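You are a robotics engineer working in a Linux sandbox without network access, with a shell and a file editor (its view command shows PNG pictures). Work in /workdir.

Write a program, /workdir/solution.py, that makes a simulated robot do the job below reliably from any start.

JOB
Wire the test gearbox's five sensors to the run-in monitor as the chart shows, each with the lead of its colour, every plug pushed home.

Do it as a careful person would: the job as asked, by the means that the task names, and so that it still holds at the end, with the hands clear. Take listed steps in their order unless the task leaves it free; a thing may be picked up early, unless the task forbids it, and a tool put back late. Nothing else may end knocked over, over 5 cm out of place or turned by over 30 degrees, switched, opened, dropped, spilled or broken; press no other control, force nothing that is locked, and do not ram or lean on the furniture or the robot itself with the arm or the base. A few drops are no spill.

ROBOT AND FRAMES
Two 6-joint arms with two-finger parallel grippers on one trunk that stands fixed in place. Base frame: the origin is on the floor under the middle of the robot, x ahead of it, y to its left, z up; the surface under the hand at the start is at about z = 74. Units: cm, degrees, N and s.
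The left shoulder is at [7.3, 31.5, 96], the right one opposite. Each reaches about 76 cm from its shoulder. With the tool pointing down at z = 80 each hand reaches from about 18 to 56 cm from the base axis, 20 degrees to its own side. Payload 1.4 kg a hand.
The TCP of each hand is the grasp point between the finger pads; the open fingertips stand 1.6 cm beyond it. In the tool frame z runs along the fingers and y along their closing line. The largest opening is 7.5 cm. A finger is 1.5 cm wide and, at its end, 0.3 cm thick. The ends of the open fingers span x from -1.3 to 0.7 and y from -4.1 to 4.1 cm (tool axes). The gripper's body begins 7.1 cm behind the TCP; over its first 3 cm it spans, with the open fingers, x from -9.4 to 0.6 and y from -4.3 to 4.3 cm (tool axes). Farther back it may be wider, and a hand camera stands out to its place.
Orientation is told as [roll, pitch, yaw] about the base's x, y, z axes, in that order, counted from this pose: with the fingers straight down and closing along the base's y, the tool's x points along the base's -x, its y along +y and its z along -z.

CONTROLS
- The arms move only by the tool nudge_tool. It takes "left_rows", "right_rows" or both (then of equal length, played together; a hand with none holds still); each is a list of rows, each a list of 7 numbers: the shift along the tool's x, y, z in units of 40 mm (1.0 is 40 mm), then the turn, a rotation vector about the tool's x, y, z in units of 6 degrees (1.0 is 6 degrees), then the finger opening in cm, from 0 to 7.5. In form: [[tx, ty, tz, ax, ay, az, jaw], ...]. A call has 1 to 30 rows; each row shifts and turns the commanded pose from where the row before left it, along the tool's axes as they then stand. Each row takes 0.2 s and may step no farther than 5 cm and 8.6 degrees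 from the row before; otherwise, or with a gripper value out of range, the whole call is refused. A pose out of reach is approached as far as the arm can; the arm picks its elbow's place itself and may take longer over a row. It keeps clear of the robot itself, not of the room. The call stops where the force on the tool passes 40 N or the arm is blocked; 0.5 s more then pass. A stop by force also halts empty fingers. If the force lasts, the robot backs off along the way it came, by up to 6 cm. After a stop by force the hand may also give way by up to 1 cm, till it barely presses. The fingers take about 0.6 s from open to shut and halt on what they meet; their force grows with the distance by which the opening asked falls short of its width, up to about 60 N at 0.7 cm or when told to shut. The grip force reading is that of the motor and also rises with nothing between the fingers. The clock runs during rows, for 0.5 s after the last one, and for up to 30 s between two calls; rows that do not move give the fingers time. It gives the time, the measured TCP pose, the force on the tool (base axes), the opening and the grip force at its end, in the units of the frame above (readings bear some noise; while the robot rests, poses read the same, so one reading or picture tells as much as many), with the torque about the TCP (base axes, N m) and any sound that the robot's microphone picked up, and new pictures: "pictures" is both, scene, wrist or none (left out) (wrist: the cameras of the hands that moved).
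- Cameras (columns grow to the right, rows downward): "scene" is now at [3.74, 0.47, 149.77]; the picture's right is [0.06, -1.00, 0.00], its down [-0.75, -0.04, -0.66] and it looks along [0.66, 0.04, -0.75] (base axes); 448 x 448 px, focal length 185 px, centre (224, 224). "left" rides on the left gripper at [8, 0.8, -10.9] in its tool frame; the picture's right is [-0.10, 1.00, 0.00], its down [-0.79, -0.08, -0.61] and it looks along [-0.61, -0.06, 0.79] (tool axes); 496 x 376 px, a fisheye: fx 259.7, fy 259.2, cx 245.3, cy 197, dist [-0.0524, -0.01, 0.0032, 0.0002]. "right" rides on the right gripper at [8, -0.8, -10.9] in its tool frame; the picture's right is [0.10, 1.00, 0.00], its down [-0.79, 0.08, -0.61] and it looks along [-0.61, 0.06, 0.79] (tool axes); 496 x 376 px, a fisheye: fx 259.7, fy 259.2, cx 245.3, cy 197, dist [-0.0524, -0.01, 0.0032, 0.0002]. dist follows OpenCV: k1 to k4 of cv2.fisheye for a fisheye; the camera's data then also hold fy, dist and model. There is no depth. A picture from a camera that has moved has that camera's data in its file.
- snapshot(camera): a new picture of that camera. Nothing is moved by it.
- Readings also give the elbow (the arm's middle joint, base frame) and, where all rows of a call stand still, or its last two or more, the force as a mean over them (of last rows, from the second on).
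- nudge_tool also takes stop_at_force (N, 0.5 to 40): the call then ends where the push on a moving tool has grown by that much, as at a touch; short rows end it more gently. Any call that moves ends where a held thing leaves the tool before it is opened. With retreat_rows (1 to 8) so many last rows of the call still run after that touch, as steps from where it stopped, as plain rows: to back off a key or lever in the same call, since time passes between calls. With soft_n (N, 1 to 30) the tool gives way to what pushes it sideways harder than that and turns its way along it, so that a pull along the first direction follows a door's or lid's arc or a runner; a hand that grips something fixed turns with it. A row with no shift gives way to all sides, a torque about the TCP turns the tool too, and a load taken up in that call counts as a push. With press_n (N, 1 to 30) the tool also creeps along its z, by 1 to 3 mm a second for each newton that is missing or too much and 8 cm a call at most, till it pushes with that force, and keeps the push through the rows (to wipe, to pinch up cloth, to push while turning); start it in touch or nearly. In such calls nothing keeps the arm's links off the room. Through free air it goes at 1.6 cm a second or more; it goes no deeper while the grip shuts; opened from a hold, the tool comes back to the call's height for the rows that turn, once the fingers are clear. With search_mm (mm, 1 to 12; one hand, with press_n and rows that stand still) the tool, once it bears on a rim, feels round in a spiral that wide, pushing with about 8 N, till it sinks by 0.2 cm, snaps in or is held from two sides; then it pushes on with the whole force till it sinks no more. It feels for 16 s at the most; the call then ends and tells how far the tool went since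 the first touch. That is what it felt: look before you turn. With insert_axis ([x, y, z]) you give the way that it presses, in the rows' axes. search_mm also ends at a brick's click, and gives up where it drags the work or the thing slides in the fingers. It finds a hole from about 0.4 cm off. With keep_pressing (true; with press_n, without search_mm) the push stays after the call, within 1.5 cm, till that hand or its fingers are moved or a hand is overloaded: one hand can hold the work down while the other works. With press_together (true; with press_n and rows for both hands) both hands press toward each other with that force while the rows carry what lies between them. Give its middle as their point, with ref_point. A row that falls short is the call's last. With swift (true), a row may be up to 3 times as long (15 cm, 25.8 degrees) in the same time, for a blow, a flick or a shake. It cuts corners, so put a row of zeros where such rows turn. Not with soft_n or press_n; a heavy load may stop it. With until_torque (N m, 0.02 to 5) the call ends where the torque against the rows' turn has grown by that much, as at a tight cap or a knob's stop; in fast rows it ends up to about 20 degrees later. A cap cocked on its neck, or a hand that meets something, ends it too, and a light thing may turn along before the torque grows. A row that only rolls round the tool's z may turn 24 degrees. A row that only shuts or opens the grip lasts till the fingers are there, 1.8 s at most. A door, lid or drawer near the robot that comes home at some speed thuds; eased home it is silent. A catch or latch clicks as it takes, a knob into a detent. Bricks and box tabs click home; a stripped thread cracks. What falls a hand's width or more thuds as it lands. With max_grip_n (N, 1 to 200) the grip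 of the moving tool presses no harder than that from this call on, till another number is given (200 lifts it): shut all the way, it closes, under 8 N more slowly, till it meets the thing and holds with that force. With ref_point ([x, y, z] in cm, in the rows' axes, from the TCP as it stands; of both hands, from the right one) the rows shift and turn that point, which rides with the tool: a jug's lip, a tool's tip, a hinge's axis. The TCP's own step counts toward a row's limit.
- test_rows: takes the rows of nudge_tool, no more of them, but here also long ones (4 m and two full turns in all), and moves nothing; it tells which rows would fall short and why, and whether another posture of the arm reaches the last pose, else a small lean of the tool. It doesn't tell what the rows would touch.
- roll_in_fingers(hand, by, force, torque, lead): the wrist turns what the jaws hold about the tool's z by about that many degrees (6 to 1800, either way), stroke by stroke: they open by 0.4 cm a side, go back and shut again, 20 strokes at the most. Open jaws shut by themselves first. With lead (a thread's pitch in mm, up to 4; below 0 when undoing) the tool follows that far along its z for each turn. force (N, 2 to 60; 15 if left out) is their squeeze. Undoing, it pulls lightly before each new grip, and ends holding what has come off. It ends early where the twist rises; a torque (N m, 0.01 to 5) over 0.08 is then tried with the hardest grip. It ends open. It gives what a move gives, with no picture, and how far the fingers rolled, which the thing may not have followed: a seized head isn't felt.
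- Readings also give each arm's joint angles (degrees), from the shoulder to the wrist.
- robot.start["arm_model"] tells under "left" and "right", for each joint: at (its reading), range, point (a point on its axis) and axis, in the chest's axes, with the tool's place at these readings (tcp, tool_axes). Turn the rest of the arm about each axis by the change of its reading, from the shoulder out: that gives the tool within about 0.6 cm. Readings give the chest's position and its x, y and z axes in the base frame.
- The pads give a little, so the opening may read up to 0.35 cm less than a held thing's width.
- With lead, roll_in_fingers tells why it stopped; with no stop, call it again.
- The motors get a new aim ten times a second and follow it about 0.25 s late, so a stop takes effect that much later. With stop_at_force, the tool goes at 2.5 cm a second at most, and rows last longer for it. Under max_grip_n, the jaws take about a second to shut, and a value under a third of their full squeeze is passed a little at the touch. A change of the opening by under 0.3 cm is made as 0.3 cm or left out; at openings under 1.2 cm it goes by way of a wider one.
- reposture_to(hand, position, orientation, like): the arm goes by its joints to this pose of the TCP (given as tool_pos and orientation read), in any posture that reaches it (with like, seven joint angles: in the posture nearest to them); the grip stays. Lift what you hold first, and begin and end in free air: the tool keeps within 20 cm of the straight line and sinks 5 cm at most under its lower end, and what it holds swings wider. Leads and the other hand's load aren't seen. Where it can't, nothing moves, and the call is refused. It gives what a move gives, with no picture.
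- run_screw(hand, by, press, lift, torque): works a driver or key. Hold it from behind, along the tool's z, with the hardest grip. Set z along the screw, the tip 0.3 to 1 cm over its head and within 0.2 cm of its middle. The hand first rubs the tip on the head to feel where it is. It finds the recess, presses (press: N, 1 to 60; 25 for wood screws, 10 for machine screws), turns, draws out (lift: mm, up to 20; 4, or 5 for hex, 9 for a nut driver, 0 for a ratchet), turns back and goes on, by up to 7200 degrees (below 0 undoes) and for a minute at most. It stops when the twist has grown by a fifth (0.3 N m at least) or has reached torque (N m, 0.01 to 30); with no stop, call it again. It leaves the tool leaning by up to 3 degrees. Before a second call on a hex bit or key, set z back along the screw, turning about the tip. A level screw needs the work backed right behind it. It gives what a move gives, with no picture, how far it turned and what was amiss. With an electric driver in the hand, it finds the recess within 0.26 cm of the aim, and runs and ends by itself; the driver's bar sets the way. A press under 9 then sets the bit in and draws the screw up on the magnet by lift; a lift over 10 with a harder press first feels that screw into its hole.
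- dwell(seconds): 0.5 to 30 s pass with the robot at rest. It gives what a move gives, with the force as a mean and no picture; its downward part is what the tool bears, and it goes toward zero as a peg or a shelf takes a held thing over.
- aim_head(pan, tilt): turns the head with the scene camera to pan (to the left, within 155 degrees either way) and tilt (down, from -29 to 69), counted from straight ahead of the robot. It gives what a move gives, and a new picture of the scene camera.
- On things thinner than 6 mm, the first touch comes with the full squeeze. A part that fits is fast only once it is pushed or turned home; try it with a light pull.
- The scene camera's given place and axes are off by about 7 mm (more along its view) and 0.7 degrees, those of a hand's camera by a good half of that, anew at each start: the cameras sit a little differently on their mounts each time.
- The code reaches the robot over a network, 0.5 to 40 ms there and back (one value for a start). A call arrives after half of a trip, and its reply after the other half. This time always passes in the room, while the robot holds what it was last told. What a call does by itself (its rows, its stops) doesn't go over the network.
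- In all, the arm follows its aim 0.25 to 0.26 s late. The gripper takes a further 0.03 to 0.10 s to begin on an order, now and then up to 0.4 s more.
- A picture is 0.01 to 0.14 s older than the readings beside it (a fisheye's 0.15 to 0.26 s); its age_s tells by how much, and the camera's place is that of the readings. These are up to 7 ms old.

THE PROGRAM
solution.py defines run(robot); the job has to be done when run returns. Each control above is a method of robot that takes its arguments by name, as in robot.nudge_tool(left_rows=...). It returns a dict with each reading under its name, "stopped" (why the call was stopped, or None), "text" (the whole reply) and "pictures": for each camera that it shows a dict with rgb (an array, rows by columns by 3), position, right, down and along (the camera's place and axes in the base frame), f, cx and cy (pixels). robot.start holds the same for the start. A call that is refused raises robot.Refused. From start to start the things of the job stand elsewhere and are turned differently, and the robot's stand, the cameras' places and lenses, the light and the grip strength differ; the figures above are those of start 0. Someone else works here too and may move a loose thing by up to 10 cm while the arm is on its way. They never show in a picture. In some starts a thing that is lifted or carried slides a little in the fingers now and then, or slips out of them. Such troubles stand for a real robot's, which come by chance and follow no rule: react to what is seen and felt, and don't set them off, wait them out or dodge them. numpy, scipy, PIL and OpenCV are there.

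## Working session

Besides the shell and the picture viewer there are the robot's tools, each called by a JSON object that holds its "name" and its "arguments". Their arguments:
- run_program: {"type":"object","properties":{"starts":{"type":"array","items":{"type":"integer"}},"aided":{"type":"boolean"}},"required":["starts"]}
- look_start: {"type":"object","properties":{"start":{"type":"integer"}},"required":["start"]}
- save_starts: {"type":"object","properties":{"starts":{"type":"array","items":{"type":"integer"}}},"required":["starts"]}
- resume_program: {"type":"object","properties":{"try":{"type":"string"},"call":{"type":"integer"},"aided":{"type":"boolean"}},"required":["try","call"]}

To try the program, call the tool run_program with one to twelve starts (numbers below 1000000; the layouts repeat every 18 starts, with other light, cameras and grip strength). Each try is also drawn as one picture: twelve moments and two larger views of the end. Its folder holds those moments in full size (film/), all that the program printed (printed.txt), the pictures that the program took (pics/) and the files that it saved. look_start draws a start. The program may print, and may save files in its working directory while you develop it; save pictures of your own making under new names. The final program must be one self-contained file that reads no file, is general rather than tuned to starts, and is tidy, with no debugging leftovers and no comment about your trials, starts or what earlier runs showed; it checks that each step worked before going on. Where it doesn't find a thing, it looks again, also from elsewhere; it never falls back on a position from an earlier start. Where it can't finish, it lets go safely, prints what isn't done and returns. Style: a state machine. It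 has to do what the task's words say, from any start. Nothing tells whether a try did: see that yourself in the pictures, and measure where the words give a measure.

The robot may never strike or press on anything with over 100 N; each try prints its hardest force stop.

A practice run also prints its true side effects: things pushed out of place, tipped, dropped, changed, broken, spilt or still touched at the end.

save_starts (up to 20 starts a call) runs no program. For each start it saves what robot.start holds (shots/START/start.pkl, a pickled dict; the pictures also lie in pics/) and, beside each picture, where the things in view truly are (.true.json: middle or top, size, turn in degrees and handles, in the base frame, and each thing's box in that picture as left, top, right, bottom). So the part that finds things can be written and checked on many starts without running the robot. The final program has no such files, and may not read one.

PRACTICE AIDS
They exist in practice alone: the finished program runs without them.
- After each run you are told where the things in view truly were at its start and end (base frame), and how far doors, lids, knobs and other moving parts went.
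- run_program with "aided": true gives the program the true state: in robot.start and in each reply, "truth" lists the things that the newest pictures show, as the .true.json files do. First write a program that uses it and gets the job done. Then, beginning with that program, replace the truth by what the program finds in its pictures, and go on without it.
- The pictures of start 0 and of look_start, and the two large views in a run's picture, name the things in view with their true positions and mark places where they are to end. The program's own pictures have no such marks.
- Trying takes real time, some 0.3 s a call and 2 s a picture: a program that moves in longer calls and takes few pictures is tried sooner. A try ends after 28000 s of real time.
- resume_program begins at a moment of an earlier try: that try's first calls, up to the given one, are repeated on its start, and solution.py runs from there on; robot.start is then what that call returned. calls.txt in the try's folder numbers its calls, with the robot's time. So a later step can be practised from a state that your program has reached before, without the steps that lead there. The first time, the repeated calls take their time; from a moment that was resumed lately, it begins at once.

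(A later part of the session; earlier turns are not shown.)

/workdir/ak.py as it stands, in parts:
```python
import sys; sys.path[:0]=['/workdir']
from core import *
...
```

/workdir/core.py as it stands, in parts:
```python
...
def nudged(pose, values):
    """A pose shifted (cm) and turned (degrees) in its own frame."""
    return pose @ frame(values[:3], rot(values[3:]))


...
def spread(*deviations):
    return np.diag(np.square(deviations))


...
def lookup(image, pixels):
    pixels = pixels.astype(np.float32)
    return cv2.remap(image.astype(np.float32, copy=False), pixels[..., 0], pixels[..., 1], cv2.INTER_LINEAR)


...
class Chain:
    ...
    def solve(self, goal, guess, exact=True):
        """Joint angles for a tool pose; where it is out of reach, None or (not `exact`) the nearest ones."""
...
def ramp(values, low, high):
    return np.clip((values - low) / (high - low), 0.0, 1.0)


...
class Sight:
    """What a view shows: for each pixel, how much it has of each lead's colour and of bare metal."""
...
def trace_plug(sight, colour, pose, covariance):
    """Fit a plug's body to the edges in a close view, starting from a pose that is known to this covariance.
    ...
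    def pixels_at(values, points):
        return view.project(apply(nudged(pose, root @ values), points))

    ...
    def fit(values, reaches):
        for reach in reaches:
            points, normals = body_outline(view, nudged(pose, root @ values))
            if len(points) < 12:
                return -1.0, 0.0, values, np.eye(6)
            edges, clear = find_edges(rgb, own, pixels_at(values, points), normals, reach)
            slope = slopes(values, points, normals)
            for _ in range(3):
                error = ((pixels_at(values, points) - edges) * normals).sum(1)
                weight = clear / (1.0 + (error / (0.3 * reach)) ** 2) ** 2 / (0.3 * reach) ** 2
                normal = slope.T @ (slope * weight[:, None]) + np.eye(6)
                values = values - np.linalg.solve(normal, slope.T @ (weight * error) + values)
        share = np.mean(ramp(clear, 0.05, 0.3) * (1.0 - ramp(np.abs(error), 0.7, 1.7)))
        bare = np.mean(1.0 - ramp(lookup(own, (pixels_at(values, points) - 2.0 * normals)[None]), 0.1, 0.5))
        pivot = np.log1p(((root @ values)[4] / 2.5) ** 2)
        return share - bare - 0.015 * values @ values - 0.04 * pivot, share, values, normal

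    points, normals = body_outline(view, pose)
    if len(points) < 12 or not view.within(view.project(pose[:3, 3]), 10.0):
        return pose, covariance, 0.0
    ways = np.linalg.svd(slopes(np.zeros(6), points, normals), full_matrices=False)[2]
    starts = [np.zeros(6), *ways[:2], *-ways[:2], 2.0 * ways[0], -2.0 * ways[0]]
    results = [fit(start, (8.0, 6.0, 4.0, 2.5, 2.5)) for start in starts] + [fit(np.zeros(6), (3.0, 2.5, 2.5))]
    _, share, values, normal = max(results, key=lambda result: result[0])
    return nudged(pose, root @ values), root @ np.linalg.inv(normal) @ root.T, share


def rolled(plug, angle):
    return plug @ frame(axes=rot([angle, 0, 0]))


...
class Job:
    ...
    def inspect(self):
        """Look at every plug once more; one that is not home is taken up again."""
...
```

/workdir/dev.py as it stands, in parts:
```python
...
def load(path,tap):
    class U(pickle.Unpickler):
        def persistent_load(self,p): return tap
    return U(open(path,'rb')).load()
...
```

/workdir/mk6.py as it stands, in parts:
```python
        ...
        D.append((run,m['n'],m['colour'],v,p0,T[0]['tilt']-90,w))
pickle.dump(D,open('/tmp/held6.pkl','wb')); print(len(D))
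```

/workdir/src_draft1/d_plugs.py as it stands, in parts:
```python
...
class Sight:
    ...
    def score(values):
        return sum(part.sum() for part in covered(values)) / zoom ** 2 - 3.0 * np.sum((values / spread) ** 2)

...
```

```bash
cd /workdir; cat > ev6.py <<'EOF'
import sys; sys.path[:0]=['/workdir']
from core import *
import pickle, core, inspect
D=pickle.load(open('/tmp/held6.pkl','rb'))
src=inspect.getsource(core.trace_plug)
src=src.replace("return share - bare - 0.015 * values @ values - 0.04 * pivot, share, values, normal","""spill = [np.mean(ramp(lookup(own, (pixels_at(values, points) + k * normals)[None]), 0.5, 0.9)) for k in (2.5, 4.0)]
        return dict(share=share,bare=bare,spill=spill,values=values,pitch=(root@values)[4],pose=nudged(pose, root @ values))""")
src=src[:src.index("    _, share, values, normal = max")]+"""    results += [fit(np.linalg.solve(root,[0,0,0,0,p,0]),(8.0, 6.0, 4.0, 2.5, 2.5)) for p in (-12,-24,12,24)]
    return results
"""
exec(src)
O=[]
for run,n,colour,v,p0,tilt,w in D:
    v.rgb=cv2.imdecode(v.rgb,1); edge=np.interp(w, [1.5, 1.8, 1.93, 2.0], [0.0, 19.0, 30.0, 45.0]); s=Sight(v); R=[]
    for roll in {edge,-edge}:
        r=trace_plug(s,colour,rolled(p0,roll),spread(.4,0.06,0.3,0.7+.1*edge,7.0,0.7))
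        if isinstance(r,list): R+=[dict(x,k=k) for k,x in enumerate(r) if isinstance(x,dict)]
    O.append((run,n,colour,tilt,w,R)); v.rgb=None
pickle.dump(O,open('/tmp/ev6o.pkl','wb'))
EOF
time python ev6.py; cat /tmp/ev5.txt | grep -v "start1 [3-5]"
cat > ev7.py <<'EOF'
import sys; sys.path[:0]=['/workdir']
from core import *
import pickle
O=pickle.load(open('/tmp/ev6o.pkl','rb'))
def ev(name,score,n=12,show=False):
    E=[]
    for run,k,colour,tilt,w,R in O:
        R=[r for r in R if r['k']<n]
        if not R or abs(tilt)>35: continue
        r=max(R,key=lambda r:score(r,colour)); e=np.degrees(np.arcsin(r['pose'][2,0]))-tilt; E.append((e,colour=='white'))
        if show and abs(e)>4.5: print(run,k,colour,w,'tilt',tilt,'err',round(e,1),'share %.2f bare %.2f'%(r['share'],r['bare']),np.round(r['spill'],2),[(round(np.degrees(np.arcsin(q['pose'][2,0]))),round(float(score(q,colour)),2)) for q in R[7:]])
    E=np.array(E)
    print(name,*['| %d mean %.2f med %.2f n>4 %d n>8 %d'%(len(e),e.mean(),np.median(abs(e)),(abs(e)>4).sum(),(abs(e)>8).sum()) for e in (E[E[:,1]==0,0],E[E[:,1]==1,0])])
def sc(s=0,sw=0,k=0,p=.015,q=.04,tail=0):
    def f(r,colour):
        v=r['values']; pr=v@v-tail*v[4]**2
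        return r['share']-r['bare']-(sw if colour=='white' else s)*r['spill'][k]-p*pr-q*np.log1p((r['pitch']/2.5)**2)
    return f
if __name__=='__main__':
    ev('old',sc(),8); ev('more',sc())
    for s in (.5,1,2):
        for k in (0,1):
            for tail in (0,1): ev(f's{s} k{k} t{tail}',sc(s,s,k,tail=tail))
    ev('x',sc(1,0,0,tail=1),show=True)
EOF
python ev7.py
```

```text
old | 190 mean -5.30 med 1.29 n>4 48 n>8 39 | 29 mean -0.47 med 0.70 n>4 0 n>8 0
more | 190 mean -5.30 med 1.28 n>4 48 n>8 39 | 29 mean -0.63 med 0.83 n>4 0 n>8 0
s0.5 k0 t0 | 190 mean -4.86 med 1.30 n>4 46 n>8 34 | 29 mean -0.46 med 0.78 n>4 0 n>8 0
s0.5 k0 t1 | 190 mean -4.82 med 1.28 n>4 44 n>8 33 | 29 mean -0.46 med 0.78 n>4 0 n>8 0
s0.5 k1 t0 | 190 mean -4.88 med 1.29 n>4 46 n>8 34 | 29 mean -0.48 med 0.83 n>4 0 n>8 0
s0.5 k1 t1 | 190 mean -4.76 med 1.29 n>4 45 n>8 32 | 29 mean -0.48 med 0.83 n>4 0 n>8 0
s1 k0 t0 | 190 mean -4.76 med 1.31 n>4 45 n>8 33 | 29 mean -0.46 med 0.78 n>4 0 n>8 0
s1 k0 t1 | 190 mean -4.71 med 1.31 n>4 45 n>8 32 | 29 mean -0.46 med 0.78 n>4 0 n>8 0
s1 k1 t0 | 190 mean -4.73 med 1.31 n>4 45 n>8 32 | 29 mean -0.48 med 0.83 n>4 0 n>8 0
s1 k1 t1 | 190 mean -4.65 med 1.31 n>4 45 n>8 32 | 29 mean -0.48 med 0.83 n>4 0 n>8 0
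s2 k0 t0 | 190 mean -4.46 med 1.34 n>4 45 n>8 33 | 29 mean -0.44 med 0.83 n>4 0 n>8 0
s2 k0 t1 | 190 mean -4.46 med 1.34 n>4 45 n>8 33 | 29 mean -0.44 med 0.83 n>4 0 n>8 0
s2 k1 t0 | 190 mean -4.33 med 1.41 n>4 47 n>8 33 | 29 mean -0.48 med 0.83 n>4 0 n>8 0
s2 k1 t1 | 190 mean -4.23 med 1.44 n>4 47 n>8 33 | 29 mean -0.48 med 0.83 n>4 0 n>8 0
039_start10 186 red 1.38 tilt 30 err -24.6 share 0.77 bare 0.00 [0.11 0.09] [(7, 0.27), (10, 0.32), (6, 0.23), (7, 0.26), (6, 0.24)]
039_start10 190 red 1.38 tilt 24 err -23.0 share 0.68 bare 0.00 [0.08 0.08] [(2, 0.53), (2, 0.54), (2, 0.53), (1, 0.58), (1, 0.59)]
039_start10 199 red 1.38 tilt 25 err -24.6 share 0.78 bare 0.00 [0.08 0.08] [(0, 0.63), (0, 0.7), (0, 0.69), (1, 0.68), (0, 0.7)]
039_start10 203 red 1.38 tilt 24 err -23.3 share 0.71 bare 0.09 [0.06 0.07] [(1, 0.56), (1, 0.56), (1, 0.56), (-3, 0.55), (1, 0.55)]
039_start10 212 red 1.38 tilt 31 err -34.6 share 0.78 bare 0.00 [0.13 0.1 ] [(-4, 0.61), (-4, 0.59), (-3, 0.61), (-4, 0.59), (-4, 0.61)]
039_start10 216 red 1.38 tilt 35 err -29.8 share 0.80 bare 0.00 [0.09 0.08] [(3, 0.56), (5, 0.63), (5, 0.63), (5, 0.63), (5, 0.63)]
039_start12 417 blue 1.36 tilt 1 err -8.0 share 0.60 bare 0.15 [0.11 0.1 ] [(-2, 0.08), (-8, 0.19), (-2, 0.09), (-3, 0.06), (-2, 0.05)]
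039_start12 425 blue 1.36 tilt 3 err -6.5 share 0.74 bare 0.02 [0.08 0.08] [(-3, 0.6), (-4, 0.59), (-4, 0.59), (-4, 0.6), (-3, 0.59)]
039_start12 437 blue 1.36 tilt 5 err -5.2 share 0.75 bare 0.00 [0.23 0.14] [(0, 0.52), (0, 0.52), (0, 0.52), (0, 0.52), (-16, 0.2)]
039_start12 472 blue 1.39 tilt 27 err -17.5 share 0.75 bare 0.00 [0.21 0.1 ] [(2, -0.13), (2, 0.31), (2, 0.31), (1, 0.29), (1, 0.29)]
039_start12 476 blue 1.39 tilt 25 err -18.4 share 0.84 bare 0.00 [0.12 0.08] [(8, 0.36), (8, 0.42), (3, 0.46), (8, 0.42), (6, 0.37)]
039_start2 125 yellow 1.38 tilt 22 err -14.7 share 0.68 bare 0.18 [0.08 0.05] [(0, -0.43), (-9, 0.17), (-9, 0.17), (-8, 0.13), (-10, 0.14)]
039_start2 129 yellow 1.38 tilt 32 err -31.0 share 0.57 bare 0.00 [0.07 0.14] [(1, 0.49), (4, 0.27), (4, 0.27), (1, 0.44), (2, 0.35)]
039_start2 138 yellow 1.38 tilt 33 err -31.1 share 0.54 bare 0.04 [0.1  0.11] [(2, 0.38), (6, 0.12), (6, 0.12), (0, 0.36), (0, 0.36)]
039_start2 142 yellow 1.38 tilt 34 err -32.9 share 0.61 bare 0.08 [0.15 0.06] [(1, 0.35), (7, 0.03), (7, 0.03), (0, 0.32), (1, 0.34)]
039_start2 146 yellow 1.38 tilt 35 err -30.9 share 0.47 bare 0.13 [0.13 0.1 ] [(1, 0.08), (8, 0.06), (8, 0.06), (4, 0.15), (3, 0.15)]
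039_start2 155 yellow 1.38 tilt 31 err -31.1 share 0.50 bare 0.00 [0.12 0.15] [(0, 0.38), (5, 0.35), (5, 0.35), (0, 0.38), (0, 0.38)]
039_start2 159 yellow 1.38 tilt 27 err -28.6 share 0.76 bare 0.00 [0.11 0.16] [(7, 0.29), (12, 0.45), (14, 0.45), (-2, 0.62), (-2, 0.62)]
039_start2 163 yellow 1.38 tilt 30 err -32.2 share 0.64 bare 0.00 [0.17 0.07] [(4, 0.34), (4, 0.35), (4, 0.35), (4, 0.36), (4, 0.36)]
039_start2 172 yellow 1.38 tilt 28 err -29.3 share 0.77 bare 0.00 [0.1  0.13] [(-1, 0.64), (-1, 0.64), (14, 0.4), (-1, 0.64), (-1, 0.64)]
039_start2 176 yellow 1.38 tilt 30 err -28.9 share 0.57 bare 0.00 [0.13 0.14] [(4, 0.35), (4, 0.35), (4, 0.35), (4, 0.37), (4, 0.37)]
039_start2 188 yellow 1.38 tilt 27 err -29.1 share 0.76 bare 0.00 [0.18 0.18] [(10, 0.45), (13, 0.53), (13, 0.53), (-2, 0.55), (-2, 0.55)]
039_start2 192 yellow 1.38 tilt 30 err -29.0 share 0.57 bare 0.00 [0.15 0.17] [(4, 0.28), (4, 0.31), (4, 0.31), (5, 0.26), (5, 0.26)]
039_start2 201 yellow 1.38 tilt 29 err -29.5 share 0.61 bare 0.00 [0.1  0.15] [(0, 0.5), (6, 0.19), (6, 0.17), (0, 0.5), (0, 0.5)]
039_start2 205 yellow 1.38 tilt 30 err -30.1 share 0.59 bare 0.00 [0.1  0.07] [(3, 0.37), (3, 0.37), (3, 0.38), (-1, 0.47), (0, 0.47)]
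039_start3 183 red 1.36 tilt 18 err -6.7 share 0.68 bare 0.00 [0.17 0.01] [(10, 0.24), (11, 0.38), (11, 0.38), (8, 0.15), (9, 0.15)]
039_start3 212 red 1.36 tilt 18 err -6.1 share 0.78 bare 0.00 [0.11 0.02] [(8, 0.27), (12, 0.53), (12, 0.53), (8, 0.26), (8, 0.26)]
039_start3 251 red 1.36 tilt 21 err -22.3 share 0.80 bare 0.00 [0.16 0.15] [(-1, 0.62), (-1, 0.62), (-1, 0.62), (-1, 0.62), (-1, 0.62)]
039_start3 255 red 1.36 tilt 22 err -22.8 share 0.82 bare 0.00 [0.15 0.1 ] [(-2, 0.59), (-2, 0.59), (-2, 0.59), (-2, 0.59), (-2, 0.58)]
039_start3 267 red 1.36 tilt 24 err -24.6 share 0.79 bare 0.00 [0.18 0.16] [(-1, 0.6), (-1, 0.59), (-1, 0.59), (-1, 0.59), (-1, 0.59)]
039_start3 271 red 1.36 tilt 23 err -21.4 share 0.79 bare 0.00 [0.12 0.09] [(-1, 0.6), (-1, 0.59), (-1, 0.59), (-1, 0.59), (-1, 0.59)]
039_start3 280 red 1.36 tilt 29 err -29.3 share 0.79 bare 0.00 [0.19 0.17] [(0, 0.59), (0, 0.6), (0, 0.59), (0, 0.59), (0, 0.6)]
039_start3 284 red 1.36 tilt 29 err -28.5 share 0.77 bare 0.00 [0.14 0.1 ] [(0, 0.6), (0, 0.6), (0, 0.6), (0, 0.6), (0, 0.6)]
039_start3 293 red 1.36 tilt 31 err -30.4 share 0.79 bare 0.00 [0.15 0.13] [(0, 0.56), (1, 0.64), (1, 0.64), (1, 0.64), (0, 0.53)]
039_start3 297 red 1.36 tilt 30 err -30.9 share 0.81 bare 0.00 [0.16 0.15] [(-1, 0.65), (-1, 0.65), (-1, 0.65), (-1, 0.65), (-1, 0.65)]
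039_start7 217 blue 1.39 tilt -2 err 4.6 share 0.82 bare 0.05 [0. 0.] [(3, 0.73), (-2, 0.64), (3, 0.68), (3, 0.68), (-2, 0.6)]
039_start9 122 yellow 1.4 tilt -2 err 5.1 share 0.63 bare 0.00 [0.42 0.31] [(3, 0.15), (3, 0.15), (3, 0.15), (3, 0.15), (3, 0.15)]
036_start6 187 yellow 1.4 tilt -7 err 7.7 share 0.76 bare 0.10 [0.17 0.1 ] [(0, 0.48), (1, 0.48), (1, 0.48), (-3, 0.35), (-5, 0.27)]
036_start6 197 yellow 1.4 tilt -7 err 6.4 share 0.77 bare 0.11 [0.24 0.1 ] [(-1, 0.42), (0, 0.39), (-1, 0.42), (-1, 0.37), (-5, 0.28)]
036_start6 209 yellow 1.4 tilt -7 err 8.9 share 0.81 bare 0.07 [0.2 0.1] [(1, 0.46), (2, 0.5), (1, 0.49), (-4, 0.35), (-5, 0.37)]
036_start6 219 yellow 1.4 tilt -8 err 6.9 share 0.72 bare 0.08 [0.23 0.09] [(-1, 0.4), (3, 0.34), (3, 0.34), (-4, 0.32), (-5, 0.25)]
036_start6 237 yellow 1.4 tilt -5 err 6.3 share 0.79 bare 0.05 [0.16 0.09] [(1, 0.52), (1, 0.56), (1, 0.56), (-5, 0.5), (0, 0.47)]
x | 190 mean -4.71 med 1.31 n>4 45 n>8 32 | 29 mean -0.64 med 0.88 n>4 0 n>8 0
real	0m24.653s
user	0m23.099s
sys	0m0.275s
```

```bash
cd /workdir && ls && wc -l src/* && cat /tmp/ev5.txt | tail -40
```

```text
__pycache__
ak.py
an1.py
an10.py
an11.py
an12.py
an13.py
an2.py
an3.py
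an4.py
an5.py
an6.py
an7.py
an8.py
an9.py
ba1.py
ba2.py
ba3.py
ba4.py
ba5.py
base.py
build.sh
ch1.py
ch2.py
ch3.py
ch4.py
ch5.py
chk1.py
cl.py
col1.py
core.py
crop.py
data
dev.py
ed.py
ef.py
ev1.py
ev2.py
ev3.py
ev4.py
ev5.py
ev6.py
ev7.py
exp
film.py
final.py
final_solution.py
harvest.py
hs1.pkl
hs1.py
hs2.py
hs3.py
hv.py
hv2.py
hv3.py
ik1.py
mk6.py
mont.py
pics
plot.py
reach2.py
reach3.py
runs
shots
show.py
sm1.py
sn1.py
solution.py
src
src_draft1
src_draft2
src_draft3
st1.py
st2.py
start0
t1.py
t2.py
t3.py
t4.py
top.py
tp1.py
v
v1.py
v2.py
v3.py
v4.py
v5.py
vw.py
wd.py
wd2.py
wd3.py
zoom.py
    7 src/0_head.txt
  188 src/a_geom.py
  377 src/b_arm.py
  132 src/c_stand.py
  252 src/d_plugs.py
  196 src/e_bench.py
   89 src/f_chart.py
  673 src/g_job.py
    6 src/h_run.py
 1920 total
```

```bash
cd /workdir && sed -n 1,520p src/g_job.py
```

```text
# ---------------------------------------------------------------- the job

MOUTH = PLUG_COLLAR - PLUG_TIP
PATIENCE = 20
HEAD_VIEWS = ((5.0, 60.0), (14.0, 54.0), (0.0, 50.0), (-12.0, 45.0), (25.0, 50.0), (-30.0, 40.0), (0.0, 35.0))
CALIBRATION_VIEWS = ((-10, 16, 13, 55, 0), (-8, 2, 10, 55, 0), (-10, 20, 14, 55, -40), (-12, 8, 14, 50, 20), (-8, 26, 10, 55, 0))
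SIGHTINGS = ((0.3, -1.0), (0.7, -1.3), (0.3, -1.9))
PECKS = ((0.0, 0.0), (0.0, 0.0), (0.0, 6.0), (0.0, -6.0), (0.3, 0.0), (-0.3, 0.0), (0.0, 11.0), (0.0, -11.0))
PUSHES = (12.0, 15.0, 17.0, 19.0, 21.0, 23.0)
JAWS = (2.9, 2.3, 3.7)
TUGS = ((0.0, 30.0, 6.0), (0.0, -30.0, 6.0), (-16.0, 0.0, 0.0), (0.0, 42.0, 16.0), (0.0, -42.0, 16.0))


class Job:
    """A state machine: each state is a method that does one step, checks it and names the next state."""

    def __init__(self, robot):
        self.robot = robot
        self.calibration = Calibration()
        self.arms = []
        self.arms += [Arm(robot, hand, self.calibration, self.arms) for hand in HANDS]
        self.bench = Bench(self.calibration)
        self.chart = {}
        self.efforts = dict.fromkeys((*COLOURS, None), 0)
        self.tried = []
        self.colour = None
        self.socket = None
        self.placings = 0
        self.pushes = dict.fromkeys(range(10), 0)
        self.snapped = set()
        self.home = set()
        self.inspected = set()
        self.state = "read_chart"

    def step(self):
        try:
            self.state = getattr(self, self.state)()
        except (Setback, self.robot.Refused) as trouble:
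            print(f"{self.colour or 'setting up'}, {self.state}: {trouble}")
            self.efforts[self.colour] += 1
            self.state = "finish" if self.efforts[self.colour] > (2 * PATIENCE if self.colour else 3) else "recover"

    def attempt(self, action, *arguments):
        try:
            action(*arguments)
        except (Setback, self.robot.Refused) as trouble:
            print(f"finishing: {trouble}")

    def log(self, *words):
        pass

    # -- moving about

    def use(self, arm):
        """Make this arm the working one, with the other out of its way."""
        if arm is not self.arm:
            self.rest()
        self.arm = arm
        if arm.astray:
            arm.take_over(arm.reading)

    def travel(self, goal, jaw=None, step=4.0):
        """Take the hand to a pose by the lowest way that keeps clear of everything."""
        arm = self.arm

        def gap(angles):
            return min(self.bench.clearance(arm, angles), arm.platform_gap(angles) + 1.0)

        for height, back in ((10.0, 0.0), (10.0, 5.0), (16.0, 2.0), (20.0, 0.0), (26.0, 0.0), (26.0, 8.0), (7.0, 2.0)):
            ends = arm.tool(), goal
            vias = [shifted(pose, [-back, 0, max(0.0, BENCH_Z + height - pose[2, 3])]) for pose in ends]
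            vias = [via for via, end in zip(vias, ends) if separation(via, end)[0] > 1.0 and arm.reaches(via)]
            path = arm.route([*vias, goal], step)
            least = min(1.5, gap(arm.angles()) - 0.3, gap(path[-1]) - 0.3)
            if all(gap(angles) > least for angles in path):
                return arm.follow(path, jaw)
        raise Setback("no clear way for the hand")

    def rest(self):
        self.travel(self.arm.facing([28.0, self.arm.side * 44.0, BENCH_Z + 22.0], 20.0))

    def let_go(self, jaw=3.4):
        """Open the fingers and lift them clear."""
        arm = self.arm
        arm.release(jaw)
        tool = arm.tool()
        arm.move(shifted(tool, [0, 0, 2.5]), shifted(tool, [0, 0, 6.0]), step=2.0)

    def set_down(self, y, yaw):
        """Set the held plug down in front of the stand, as near to this y and yaw as there is room."""
        arm = self.arm
        y = arm.side * np.clip(arm.side * y, -16.0, 48.0)
        for shift, share in itertools.product((0.0, 6.0, 12.0), (1.0, 0.7, 0.4, 0.0)):
            place = np.array([self.bench.stand[0, 3] - 11.0, y + shift * np.sign(arm.side * 25.0 - y), BENCH_Z + 3.5])
            pose = arm.facing(place, self.tilt, share * np.clip(wrap(yaw - arm.bearing(place)), -70.0, 70.0))
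            if all(self.bench.room(arm, each, 30.0) > 0.5 for each in (pose, hover_pose(pose))):
                self.travel(pose, step=3.0)
                self.let_go(4.0)
                self.bench.loose[self.colour][1:] = [pose]
                self.log("set down")
                return
        raise Setback("no place to set the plug down")

    def hang(self, over):
        """Raise the lead till it hangs free over this place; tells whether it does.

        One that is caught drags the hand down, and is tugged to one side and the other.
        """
        arm = self.arm
        pose = hang_pose(arm, over, self.forward)
        lag = arm.haul(pose)
        self.log("hung", lag)
        for x, y, lower in TUGS:
            tug = hang_pose(arm, over + [x, arm.side * y, 0], self.forward, lower)
            if lag > 1.7 and self.bench.room(arm, tug) > 1.0:
                arm.haul(hang_pose(arm, over, self.forward, lower + 3.0), tug)
                self.log("hung", "tug", tug[2, 3] - arm.tool()[2, 3], arm.force)
                lag = arm.haul(pose, step=2.0)
                arm.read(self.robot.dwell(seconds=3.0))
                self.log("hung", lag)
        return lag <= 1.7

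    # -- keeping track of the leads

    def survey(self, x, y, colours):
        """Look down at a stretch of the bench; gives the plugs of these colours that are seen."""
        arm, place = self.arm, apply(self.bench.stand, [x, y, 0.0])
        poses = [watching(tool_pose(place, tilt), 30.0) for tilt in (10.0, 20.0)]
        poses += [watching(arm.facing(place, tilt), 26.0 + 0.2 * tilt) for tilt in (15.0, 25.0, 35.0, 45.0)]
        for pose in poses:
            if self.bench.room(arm, pose, 30.0) > 1.0:
                self.travel(pose, jaw=1.5)
                found = self.bench.note(Sight(arm.look()), colours)
                self.log("survey", x, y, found)
                return found
        return {colour: [] for colour in colours}

    def merge(self, colour, plugs):
        old = [p for p in self.bench.loose[colour] if all(separation(p, q)[0] > 2.6 for q in plugs)]
        self.bench.loose[colour] = (plugs + old)[:2]

    def open_sockets(self, colour):
        return [socket for socket in self.chart[colour] if socket not in self.bench.filled]

    def seated_socket(self):
        return next(socket for socket in self.chart[self.colour] if socket in self.bench.filled)

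    def wirers(self, sockets):
        """The arms that reach all of these sockets."""
        return [arm for arm in self.arms if all(self.bench.plan_roll(arm, socket) is not None for socket in sockets)]

    def nearest_wirer(self, socket):
        return min(self.wirers([socket]), key=lambda arm: -arm.side * (SOCKET_Y[socket] - 4.0))

    def errands(self, colour, carrier):
        """For a lead with both ends loose: who could take the second plug, with the socket for the first."""
        first, second = self.chart[colour]
        return [(taker, socket) for socket, other in ((first, second), (second, first))
                for taker in self.wirers([other]) if carrier in self.wirers([socket])]

    def failures(self, plug, *way):
        """How often taking this plug in this way has come to nothing."""
        return sum(separation(plug, old)[0] < 3.0 for old, old_way in self.tried if old_way == way)

    def grip_options(self, wirers):
        """The ways to take a loose plug of the current lead, each with its cost first."""
        bench = self.bench
        for plug, arm, forward, tilt in itertools.product(bench.loose[self.colour], self.arms, (True, False),
                                                          (GRIP_TILT, FETCH_TILT)):
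            mismatch = bench.plan_grip(arm, plug, forward, bend=32.0, tilt=tilt)
            if mismatch is not None:
                cost = abs(mismatch) / 12.0 + bench.clutter(self.colour, plug, 2.5, 2.0) + 2.0 * (arm is not self.arm)
                cost += max(0.0, 3.0 - bench.room(arm, grip_pose(plug, forward, mismatch, tilt))) / 2.0
                cost += 45.0 if tilt == FETCH_TILT else 10.0 * (not forward) + 20.0 * (arm not in wirers)
                yield cost + 7.0 * self.failures(plug, arm, forward, tilt), plug, arm, forward, tilt

    # -- at a socket

    def held_in_socket(self):
        """The held plug's pose in the frame of a plug that is home."""
        return inverse(self.bench.seated_pose(self.socket)) @ self.arm.tool() @ self.held

    def depth(self):
        """How far the held plug is beyond home."""
        return self.held_in_socket()[0, 3]

    def stray(self):
        """How far the held plug's axis passes from the middle of the hole (y and z)."""
        plug = self.held_in_socket()
        return apply(plug, [min(PLUG_TIP, PLUG_COLLAR - plug[0, 3]), 0, 0])[1:]

    def in_line(self, depth, twist=0.0):
        """The tool's pose with the held plug in line with its socket."""
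        return self.bench.seated_pose(self.socket, depth, self.roll + twist) @ inverse(self.held)

    def press(self, depths, forces=0.0, twists=0.0, aside=(0.0, 0.0), across=(0.0, 0.0)):
        """Go through these depths in line with the socket, or `aside` of it, with forces along and `across` it."""
        arm, path, loads = self.arm, [], []
        angles = arm.angles()
        for depth, twist, y, z, *force in np.broadcast(depths, twists, *np.transpose(aside), forces, *np.transpose(across)):
            angles = arm.chain.solve(shifted(self.in_line(depth, twist), [0, y, z]), angles, exact=False)
            path.append(angles)
            loads.append(arm.strain(angles, self.held[:3, 3], self.bench.stand[:3, :3] @ force))
        arm.follow(path, loads=loads)

    def pulse(self, force):
        """Push once with this force, twisting and rocking the plug.

        The hand's aim starts behind the plug and catches up, for one that runs ahead wedges the pin.
        """
        rows = np.arange(20)
        full = np.interp(rows, [0, 3, 16, 19], [0.0, 1.0, 1.0, 0.0])
        depths = np.minimum(self.depth() + np.interp(rows, [3, 16, 19], [-0.5, 0.8, 0.4]), 0.1)
        twists = -self.arm.side * 5.0 * full * (1.0 - np.cos(1.15 * rows))
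        rocking = full[:, None] * np.c_[2.5 * np.sin(0.8 * rows), 0.5 + 1.5 * np.cos(0.8 * rows)]
        self.press(depths, 3.5 + (force - 3.5) * full, twists, across=rocking)
        self.log("pushed", force, self.depth(), self.stray(), self.arm.force, self.arm.sounds)

    def stroke(self, depth, aside):
        """Come forward to this depth with a short run-up; the joints repeat such a stroke closely."""
        start = depth - 1.1
        back = np.linspace(self.depth(), start, int(abs(self.depth() - start) / 0.6) + 2)[1:]
        self.press([*back, *np.linspace(start, depth, 4)], aside=aside)

    def rehearse(self, short, depth, target):
        """Try a stroke in free air, then make it with its error allowed for; gives the offset that this took."""
        self.stroke(short, target)
        self.log("rehearsed", self.depth() - MOUTH, self.stray())
        aside = 2.0 * target - self.stray()
        self.stroke(depth, aside)
        return aside

    def draw_back(self):
        """Draw the pin back from its socket, in ever harder tugs; tells whether it came."""
        rows = np.arange(10)
        for force in (3.0, 8.0, 13.0, 16.0, 19.0, 22.0, 25.0):
            self.press(np.interp(rows, [1, 9], [self.depth(), MOUTH - 2.0]), np.interp(rows, [0, 2, 3, 6], [0.0, -force, -force, 0.0]),
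                       -self.arm.side * np.interp(rows, [0, 3, 6], [0.0, 7.0, 0.0]))
            self.log("drawn", force, self.depth() - MOUTH)
            if self.depth() < MOUTH - 0.7:
                self.snapped.discard(self.socket)
                self.arm.heard("pop")
                return True
        return False

    def shed(self):
        """Dip the pin, back off and rise, so that a lead that lies across it slides off."""
        arm, poses = self.arm, []
        for back, rise, dip in ((3.0, 0.5, 25.0), (6.0, 2.0, 40.0), (6.0, 10.0, 40.0), (4.0, 10.0, 20.0), (3.0, 7.0, 0.0)):
            plug = nudged(self.bench.seated_pose(self.socket, MOUTH - back), [0, 0, rise, 0, dip, 0])
            poses.append(plug @ frame(axes=rot([self.roll, 0, 0])) @ inverse(self.held))
        poses = [pose for pose in poses if self.bench.room(arm, pose) > 0.3]
        if poses:
            arm.move(*poses, step=2.5)

    def look_at_held(self, slide):
        """Correct the calibration by the open holes, and see how the plug sits in the fingers; gives the holes."""
        arm = self.arm
        view = arm.look()
        holes = register(arm, view, 1.0, 1, self.bench.empty_sockets())
        tool, sight = arm.tool(), Sight(view)
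        edge = np.interp(arm.width, [1.5, 1.8, 1.93, 2.0], [0.0, 19.0, 30.0, 45.0])
        doubt = spread(slide, 0.06, 0.3, 0.7 + 0.1 * edge, 7.0, 0.7)
        plug, _, share = max((trace_plug(sight, self.colour, rolled(tool @ self.held, roll), doubt) for roll in {edge, -edge}),
                             key=lambda fit: fit[2])
        plug = tool @ squared(inverse(tool) @ plug)
        change = inverse(tool @ self.held) @ plug
        if share > 0.45:
            self.held = inverse(tool) @ plug
        self.log("held", holes, arm.width, share, change[:3, 3], rotvec(change[:3, :3])[1], self.depth() - MOUTH, self.stray())
        return holes

    def over_socket(self):
        self.roll = self.bench.plan_roll(self.arm, self.socket)
        return shifted(self.bench.seated_pose(self.socket, 0.0, self.roll) @ inverse(HELD_FORWARD), [-2.0, 0, 8.0])

    def look_at_socket(self):
        """How far beyond home the plug in the current socket is, seen from above; raises if it is not there."""
        arm, bench, socket = self.arm, self.bench, self.socket
        self.home.discard(socket)
        view = arm.look()
        holes = register(arm, view, 1.0, 1, bench.empty_sockets())
        sight, doubt = Sight(view), spread(0.8, 0.12, 0.06, 15.0, 1.0, 1.0) if holes else spread(0.8, 0.3, 0.15, 15.0, 1.0, 1.0)
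        plug, _, share = max((trace_plug(sight, self.colour, bench.seated_pose(socket, -0.4, roll), doubt)
                              for roll in (self.roll / 2, self.roll / 2 + 45.0)), key=lambda fit: fit[2])
        depth = (inverse(bench.seated_pose(socket)) @ plug)[0, 3]
        self.log("seat", socket, holes, depth, share, sight.cover(self.colour, plug))
        if share < 0.5 and sight.cover(self.colour, plug) < 0.5:
            del bench.filled[socket]
            self.snapped.discard(socket)
            bench.loose[self.colour].insert(0, bench.seated_pose(socket, -8.0))
            raise Setback("the plug is not in its socket")
        return depth

    def is_home(self, depth):
        """A plug is home if it looks so; one that was heard to snap in is given the benefit of the doubt."""
        if any([arm.heard("pop") for arm in self.arms]):
            self.snapped.clear()
        if depth > (-0.8 if self.socket in self.snapped else -0.15 - 0.1 * self.pushes[self.socket]):
            self.home.add(self.socket)
        return self.socket in self.home

    def grip_seated(self):
        """Take hold of the plug in the current socket."""
        self.use(self.nearest_wirer(self.socket))
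        arm = self.arm
        self.held, self.forward, self.ready, self.tilt = HELD_FORWARD, True, True, GRIP_TILT
        self.travel(self.over_socket(), jaw=3.2)
        depth = self.look_at_socket()
        grip = self.in_line(depth)
        arm.move(shifted(grip, [-0.3, 0, 2.5]), grip, step=1.5)
        arm.settle(grip, slack=(0.2, 0.12, 0.12), lean=1.5, tries=3)
        self.held = between_fingers(arm.tool(), self.bench.seated_pose(self.socket, depth))
        if not arm.shut(on_edge=True):
            raise Setback("the fingers did not get the plug")

    # -- states

    def read_chart(self):
        """With the arms out of the way, find the chart's board, which also places the stand, and read it."""
        for arm in self.arms:
            arm.take_over(tool_pose([33.0, arm.side * (38.0 + 5.0 * self.efforts[None]), 93.0], 20.0))
        sightings = []
        for pan, tilt in HEAD_VIEWS:
            sightings += find_board(View(self.robot.aim_head(pan=pan, tilt=tilt)["pictures"]["scene"]))
            if len(sightings) >= 2:
                place, board = (np.mean(part, axis=0) for part in zip(*sightings))
                chart, certainty = read_board(board)
                self.log("chart", chart, certainty, [place for place, _ in sightings])
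                if certainty > 0.15:
                    self.chart = chart
                    self.calibration.restart(place)
                    return "calibrate"
        raise Setback("the chart cannot be read")

    def calibrate(self):
        """Show each hand's camera the sockets from several sides, and its own fingertips; then look for the leads."""
        for arm in self.arms:
            self.arm, seen, stand = arm, 0, self.bench.stand
            for x, y, z, tilt, yaw in CALIBRATION_VIEWS:
                arm.move(tool_pose(apply(stand, [x, 2.0 + arm.side * y, z]), tilt, arm.side * yaw))
                seen += bool(register(arm, arm.look(), 1.0 if seen else 4.5, 3 if seen else 5))
            if seen < 3:
                raise Setback("the sockets are not seen")
            for y in (22.0, 12.0, 30.0):
                arm.move(tool_pose(apply(stand, [-14.0, 2.0 + arm.side * y, 10.0])))
                if register_fingers(arm, arm.look()):
                    break
            self.log("calibrated", arm.hand, seen, y, self.calibration.values[-3:])
            for y in ((36.0, 54.0) if arm.side > 0 else (-24.0, -42.0)):
                for colour, plugs in self.survey(-9.0, y, COLOURS).items():
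                    self.merge(colour, plugs)
            self.rest()
        return "choose_lead"

    def choose_lead(self):
        """Next comes a lead that has to change hands, else the one with the best place to lay it out."""
        options = []
        for colour in COLOURS:
            sockets, plugs = self.open_sockets(colour), self.bench.loose[colour]
            if sockets and self.efforts[colour] < PATIENCE:
                arm = min(self.wirers(sockets), key=lambda arm: -arm.side * sum(plug[1, 3] for plug in plugs))
                plan = self.bench.plan_laying(colour, arm, self.errands(colour, arm))
                passes = bool(plugs) and plugs[0][1, 3] * arm.side < -10.0
                options.append(((plan[0] if plan else 50.0) - 100.0 * passes + 20.0 * (not plugs)
                                + 200.0 * (self.efforts[colour] >= PATIENCE // 2), colour))
        if not options:
            return "inspect"
        self.colour, self.placings = min(options)[1], 0
        self.inspected.clear()
        self.log("lead", self.colour, options)
        return "find_plug"

    def find_plug(self):
        """Look for the lead's loose plugs, first where they should be, and choose one and a grip for it."""
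        colour, bench = self.colour, self.bench
        sockets = self.open_sockets(colour)
        if not sockets or self.efforts[colour] >= PATIENCE:
            return "choose_lead"
        wirers = self.wirers(sockets)
        expected = [plug[:3, 3] for plug in bench.loose[colour]]
        likely = [np.clip(bench.local(place)[:2], [-11.0, -46.0], [4.0, 56.0]) for place in expected]
        others = [(-10.0, y) for y in np.arange(-44.0, 53.0, 16.0)] + [(x, y) for x in (4.0, 16.0) for y in (50.0, -40.0)]
        middle = likely[0][1] if likely else SOCKET_Y[sockets[0]]
        bench.loose[colour], options = [], []
        for index, (x, y) in enumerate(likely + sorted(others, key=lambda place: abs(place[1] - middle) + 1.5 * place[0])):
            self.use(self.arm if y * self.arm.side > -14.0 else self.arms[self.arm.side > 0])
            self.merge(colour, self.survey(x, y, [colour])[colour])
            options = sorted(self.grip_options(wirers), key=lambda option: option[0])
            if len(bench.loose[colour]) >= len(sockets) or options and (options[0][0] < 18.0 or index + 1 >= len(likely)):
                break
        if options:
            _, self.plug, arm, self.forward, self.tilt = options[0]
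            self.ready = self.forward and arm in wirers and self.tilt == GRIP_TILT
            partners = [plug[:3, 3] for plug in bench.loose[colour] if plug is not self.plug]
            partners += [place for place in expected if np.linalg.norm(place - self.plug[:3, 3]) > 3.0][-1:]
            self.partner = (partners + [np.array([30.0, self.plug[1, 3], PLUG_Z])])[0]
            if len(sockets) == 2 or self.ready or self.placings < 2:
                self.use(arm)
                return "take_plug"
        if len(sockets) == 1:
            self.socket = self.seated_socket()
            self.efforts[colour] += 1
            return "unplug"
        self.efforts[colour] += PATIENCE // 2
        return "choose_lead"

    def take_plug(self):
        """Look at the plug from above and from between the fingers, and grip it."""
        arm, colour, plug, forward, tilt = self.arm, self.colour, self.plug, self.forward, self.tilt
        self.bench.loose[colour] = [plug, frame(self.partner)][:len(self.open_sockets(colour))]
        jaw = JAWS[self.failures(plug, arm, forward, tilt) % len(JAWS)]
        self.tried.append((plug, (arm, forward, tilt)))

        def plan():
            mismatch = self.bench.plan_grip(arm, plug, forward, 30.0, tilt=tilt)
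            if mismatch is None:
                raise Setback("the plug cannot be gripped as it lies")
            return mismatch

        for _ in range(3):
            mismatch = plan()
            self.travel(hover_pose(grip_pose(plug, forward, mismatch, tilt)), jaw=jaw + 0.04 * abs(mismatch))
            sight = Sight(arm.look())
            fit, _, seen = sight.plug_near(colour, plug[:3, 3], heading_of(plug) + np.arange(-24, 25, 12), 2.5)
            self.log("hover", seen, fit, mismatch, forward, tilt, arm.hand)
            distance, angle = separation(seen, plug)
            if fit < 0.42 or angle > 90.0:
                raise Setback("the plug does not lie as it was seen")
            plug = seen
            if distance < 1.5 and angle < 15.0:
                break
        plug, doubt, share = trace_lying_plug(sight, colour, plug)
        self.log("above", plug, np.degrees(np.arcsin(-plug[2, 0])), np.degrees(np.arctan2(plug[2, 1], plug[2, 2])), share)
        mismatch = plan()
        grip = grip_pose(plug, forward, mismatch, tilt)
        arm.move(shifted(grip, [0, 0, 3.0]), shifted(grip, [0, 0, 1.1]), jaw=jaw + 0.04 * abs(mismatch), step=1.5)
        closer, _, share = trace_plug(Sight(arm.look()), colour, plug, doubt + spread(0.15, 0.15, 0.15, 1.0, 1.0, 1.0))
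        self.log("low", closer, np.degrees(np.arcsin(-closer[2, 0])), share)
        if share > 0.35:
            plug = closer
        grip = grip_pose(plug, forward, mismatch, tilt)
        arm.move(grip)
        arm.settle(grip, slack=(0.22, 0.22, 0.14), lean=2.5, tries=2)
        self.held = between_fingers(arm.tool(), plug)
        self.log("gripping", arm.tool()[:3, 3] - grip[:3, 3], arm.force)
        if not arm.shut(on_edge=np.abs(plug[2, 1:3]).min() > 0.2):
            raise Setback(f"the fingers shut to {arm.width} cm, so not on the plug alone")
        self.log("gripped", arm.width, forward, self.ready)
        self.tried.pop()
        self.misses = 0
        if tilt == FETCH_TILT:
            return "fetch"
        if len(self.open_sockets(colour)) == 2:
            return "lay_out"
        self.socket = self.open_sockets(colour)[0]
        return "aim" if self.ready else "put_down"

    def fetch(self):
        """Shift a plug that can only be gripped from above toward the open bench before the stand."""
        arm, bench = self.arm, self.bench
        self.efforts[self.colour] += 1
        tool = arm.tool()
        way = np.array([bench.stand[0, 3] - 10.0, arm.side * np.clip(arm.side * tool[1, 3], 0.0, 48.0), 0.0])
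        way = (way - tool[:3, 3]) * [1, 1, 0]
        pose = shifted(tool, way * min(1.0, 7.0 / np.linalg.norm(way)) + [0, 0, 0.7])
        arm.move(shifted(tool, [0, 0, 2.5]), shifted(pose, [0, 0, 2.0]), pose, step=1.5)
        bench.loose[self.colour][0] = arm.tool() @ self.held
        self.let_go()
        self.log("set down")
        return "find_plug"

    def lay_out(self):
        """Lift the lead till its other plug dangles, and lay that where it can be gripped forward."""
        arm, colour, forward, bench = self.arm, self.colour, self.forward, self.bench
        if self.ready:
            errands = self.errands(colour, arm)
        else:
            errands = [(taker, None) for taker in self.wirers(self.chart[colour])]
            self.efforts[colour] += 1
        plan = bench.plan_laying(colour, arm, errands)
        if plan is None:
            raise Setback("no place to lay the lead out")
        _, spot, self.socket = plan
        self.log("spot", spot, self.socket, plan[0])
        tool = arm.tool()
        x = np.clip(self.partner[0], 39.0, 46.0) if self.partner[0] > 31.0 else 28.0
        over = np.array([x, arm.side * np.clip(arm.side * self.partner[1], 2.0, 54.0), 0])
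        while not arm.reaches(hang_pose(arm, over, forward)):
            over += 0.1 * (np.array([42.0, arm.side * 15.0, 0]) - over)
        between = (over + tool[:3, 3]) / 2
        bench.loose[colour] = [frame(over), spot]
        bench.leads[colour][:] = 0.0
        self.travel(arm.facing([*between[:2], BENCH_Z + 36.0], 55.0))
        span = LEAD_SPAN + 1.0
        if self.hang(over):
            arm.haul(hang_pose(arm, apply(spot, [4.0, 0, 0]), forward), step=2.0)
        else:
            spot, span, self.ready = level_pose([*over[:2], PLUG_Z], arm.side * 80.0), 40.0, False
            self.tried.append((self.plug, (arm, forward, self.tilt)))
        bench.loose[colour] = [spot, frame(over)]
        self.log("over spot")
        arm.haul(*[hang_pose(arm, apply(spot, [-along, 0, 0]), forward, lower)
                   for along, lower in ((-3.0, 4.0), (2.0, 9.0), (9.0, 15.0), (21.0, 27.0))], step=2.5)
        self.log("laid")
        self.placings = 0
        if self.ready:
            del bench.loose[colour][1:]
            return "aim"
        way = np.sign(spot[1, 0])
        self.set_down(spot[1, 3] - way * span, way * 90.0 + 180.0 * forward)
        return "find_plug"

    def put_down(self):
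        """Set the held plug down so that it can be gripped afresh."""
        arm, colour = self.arm, self.colour
        self.placings += 1
```

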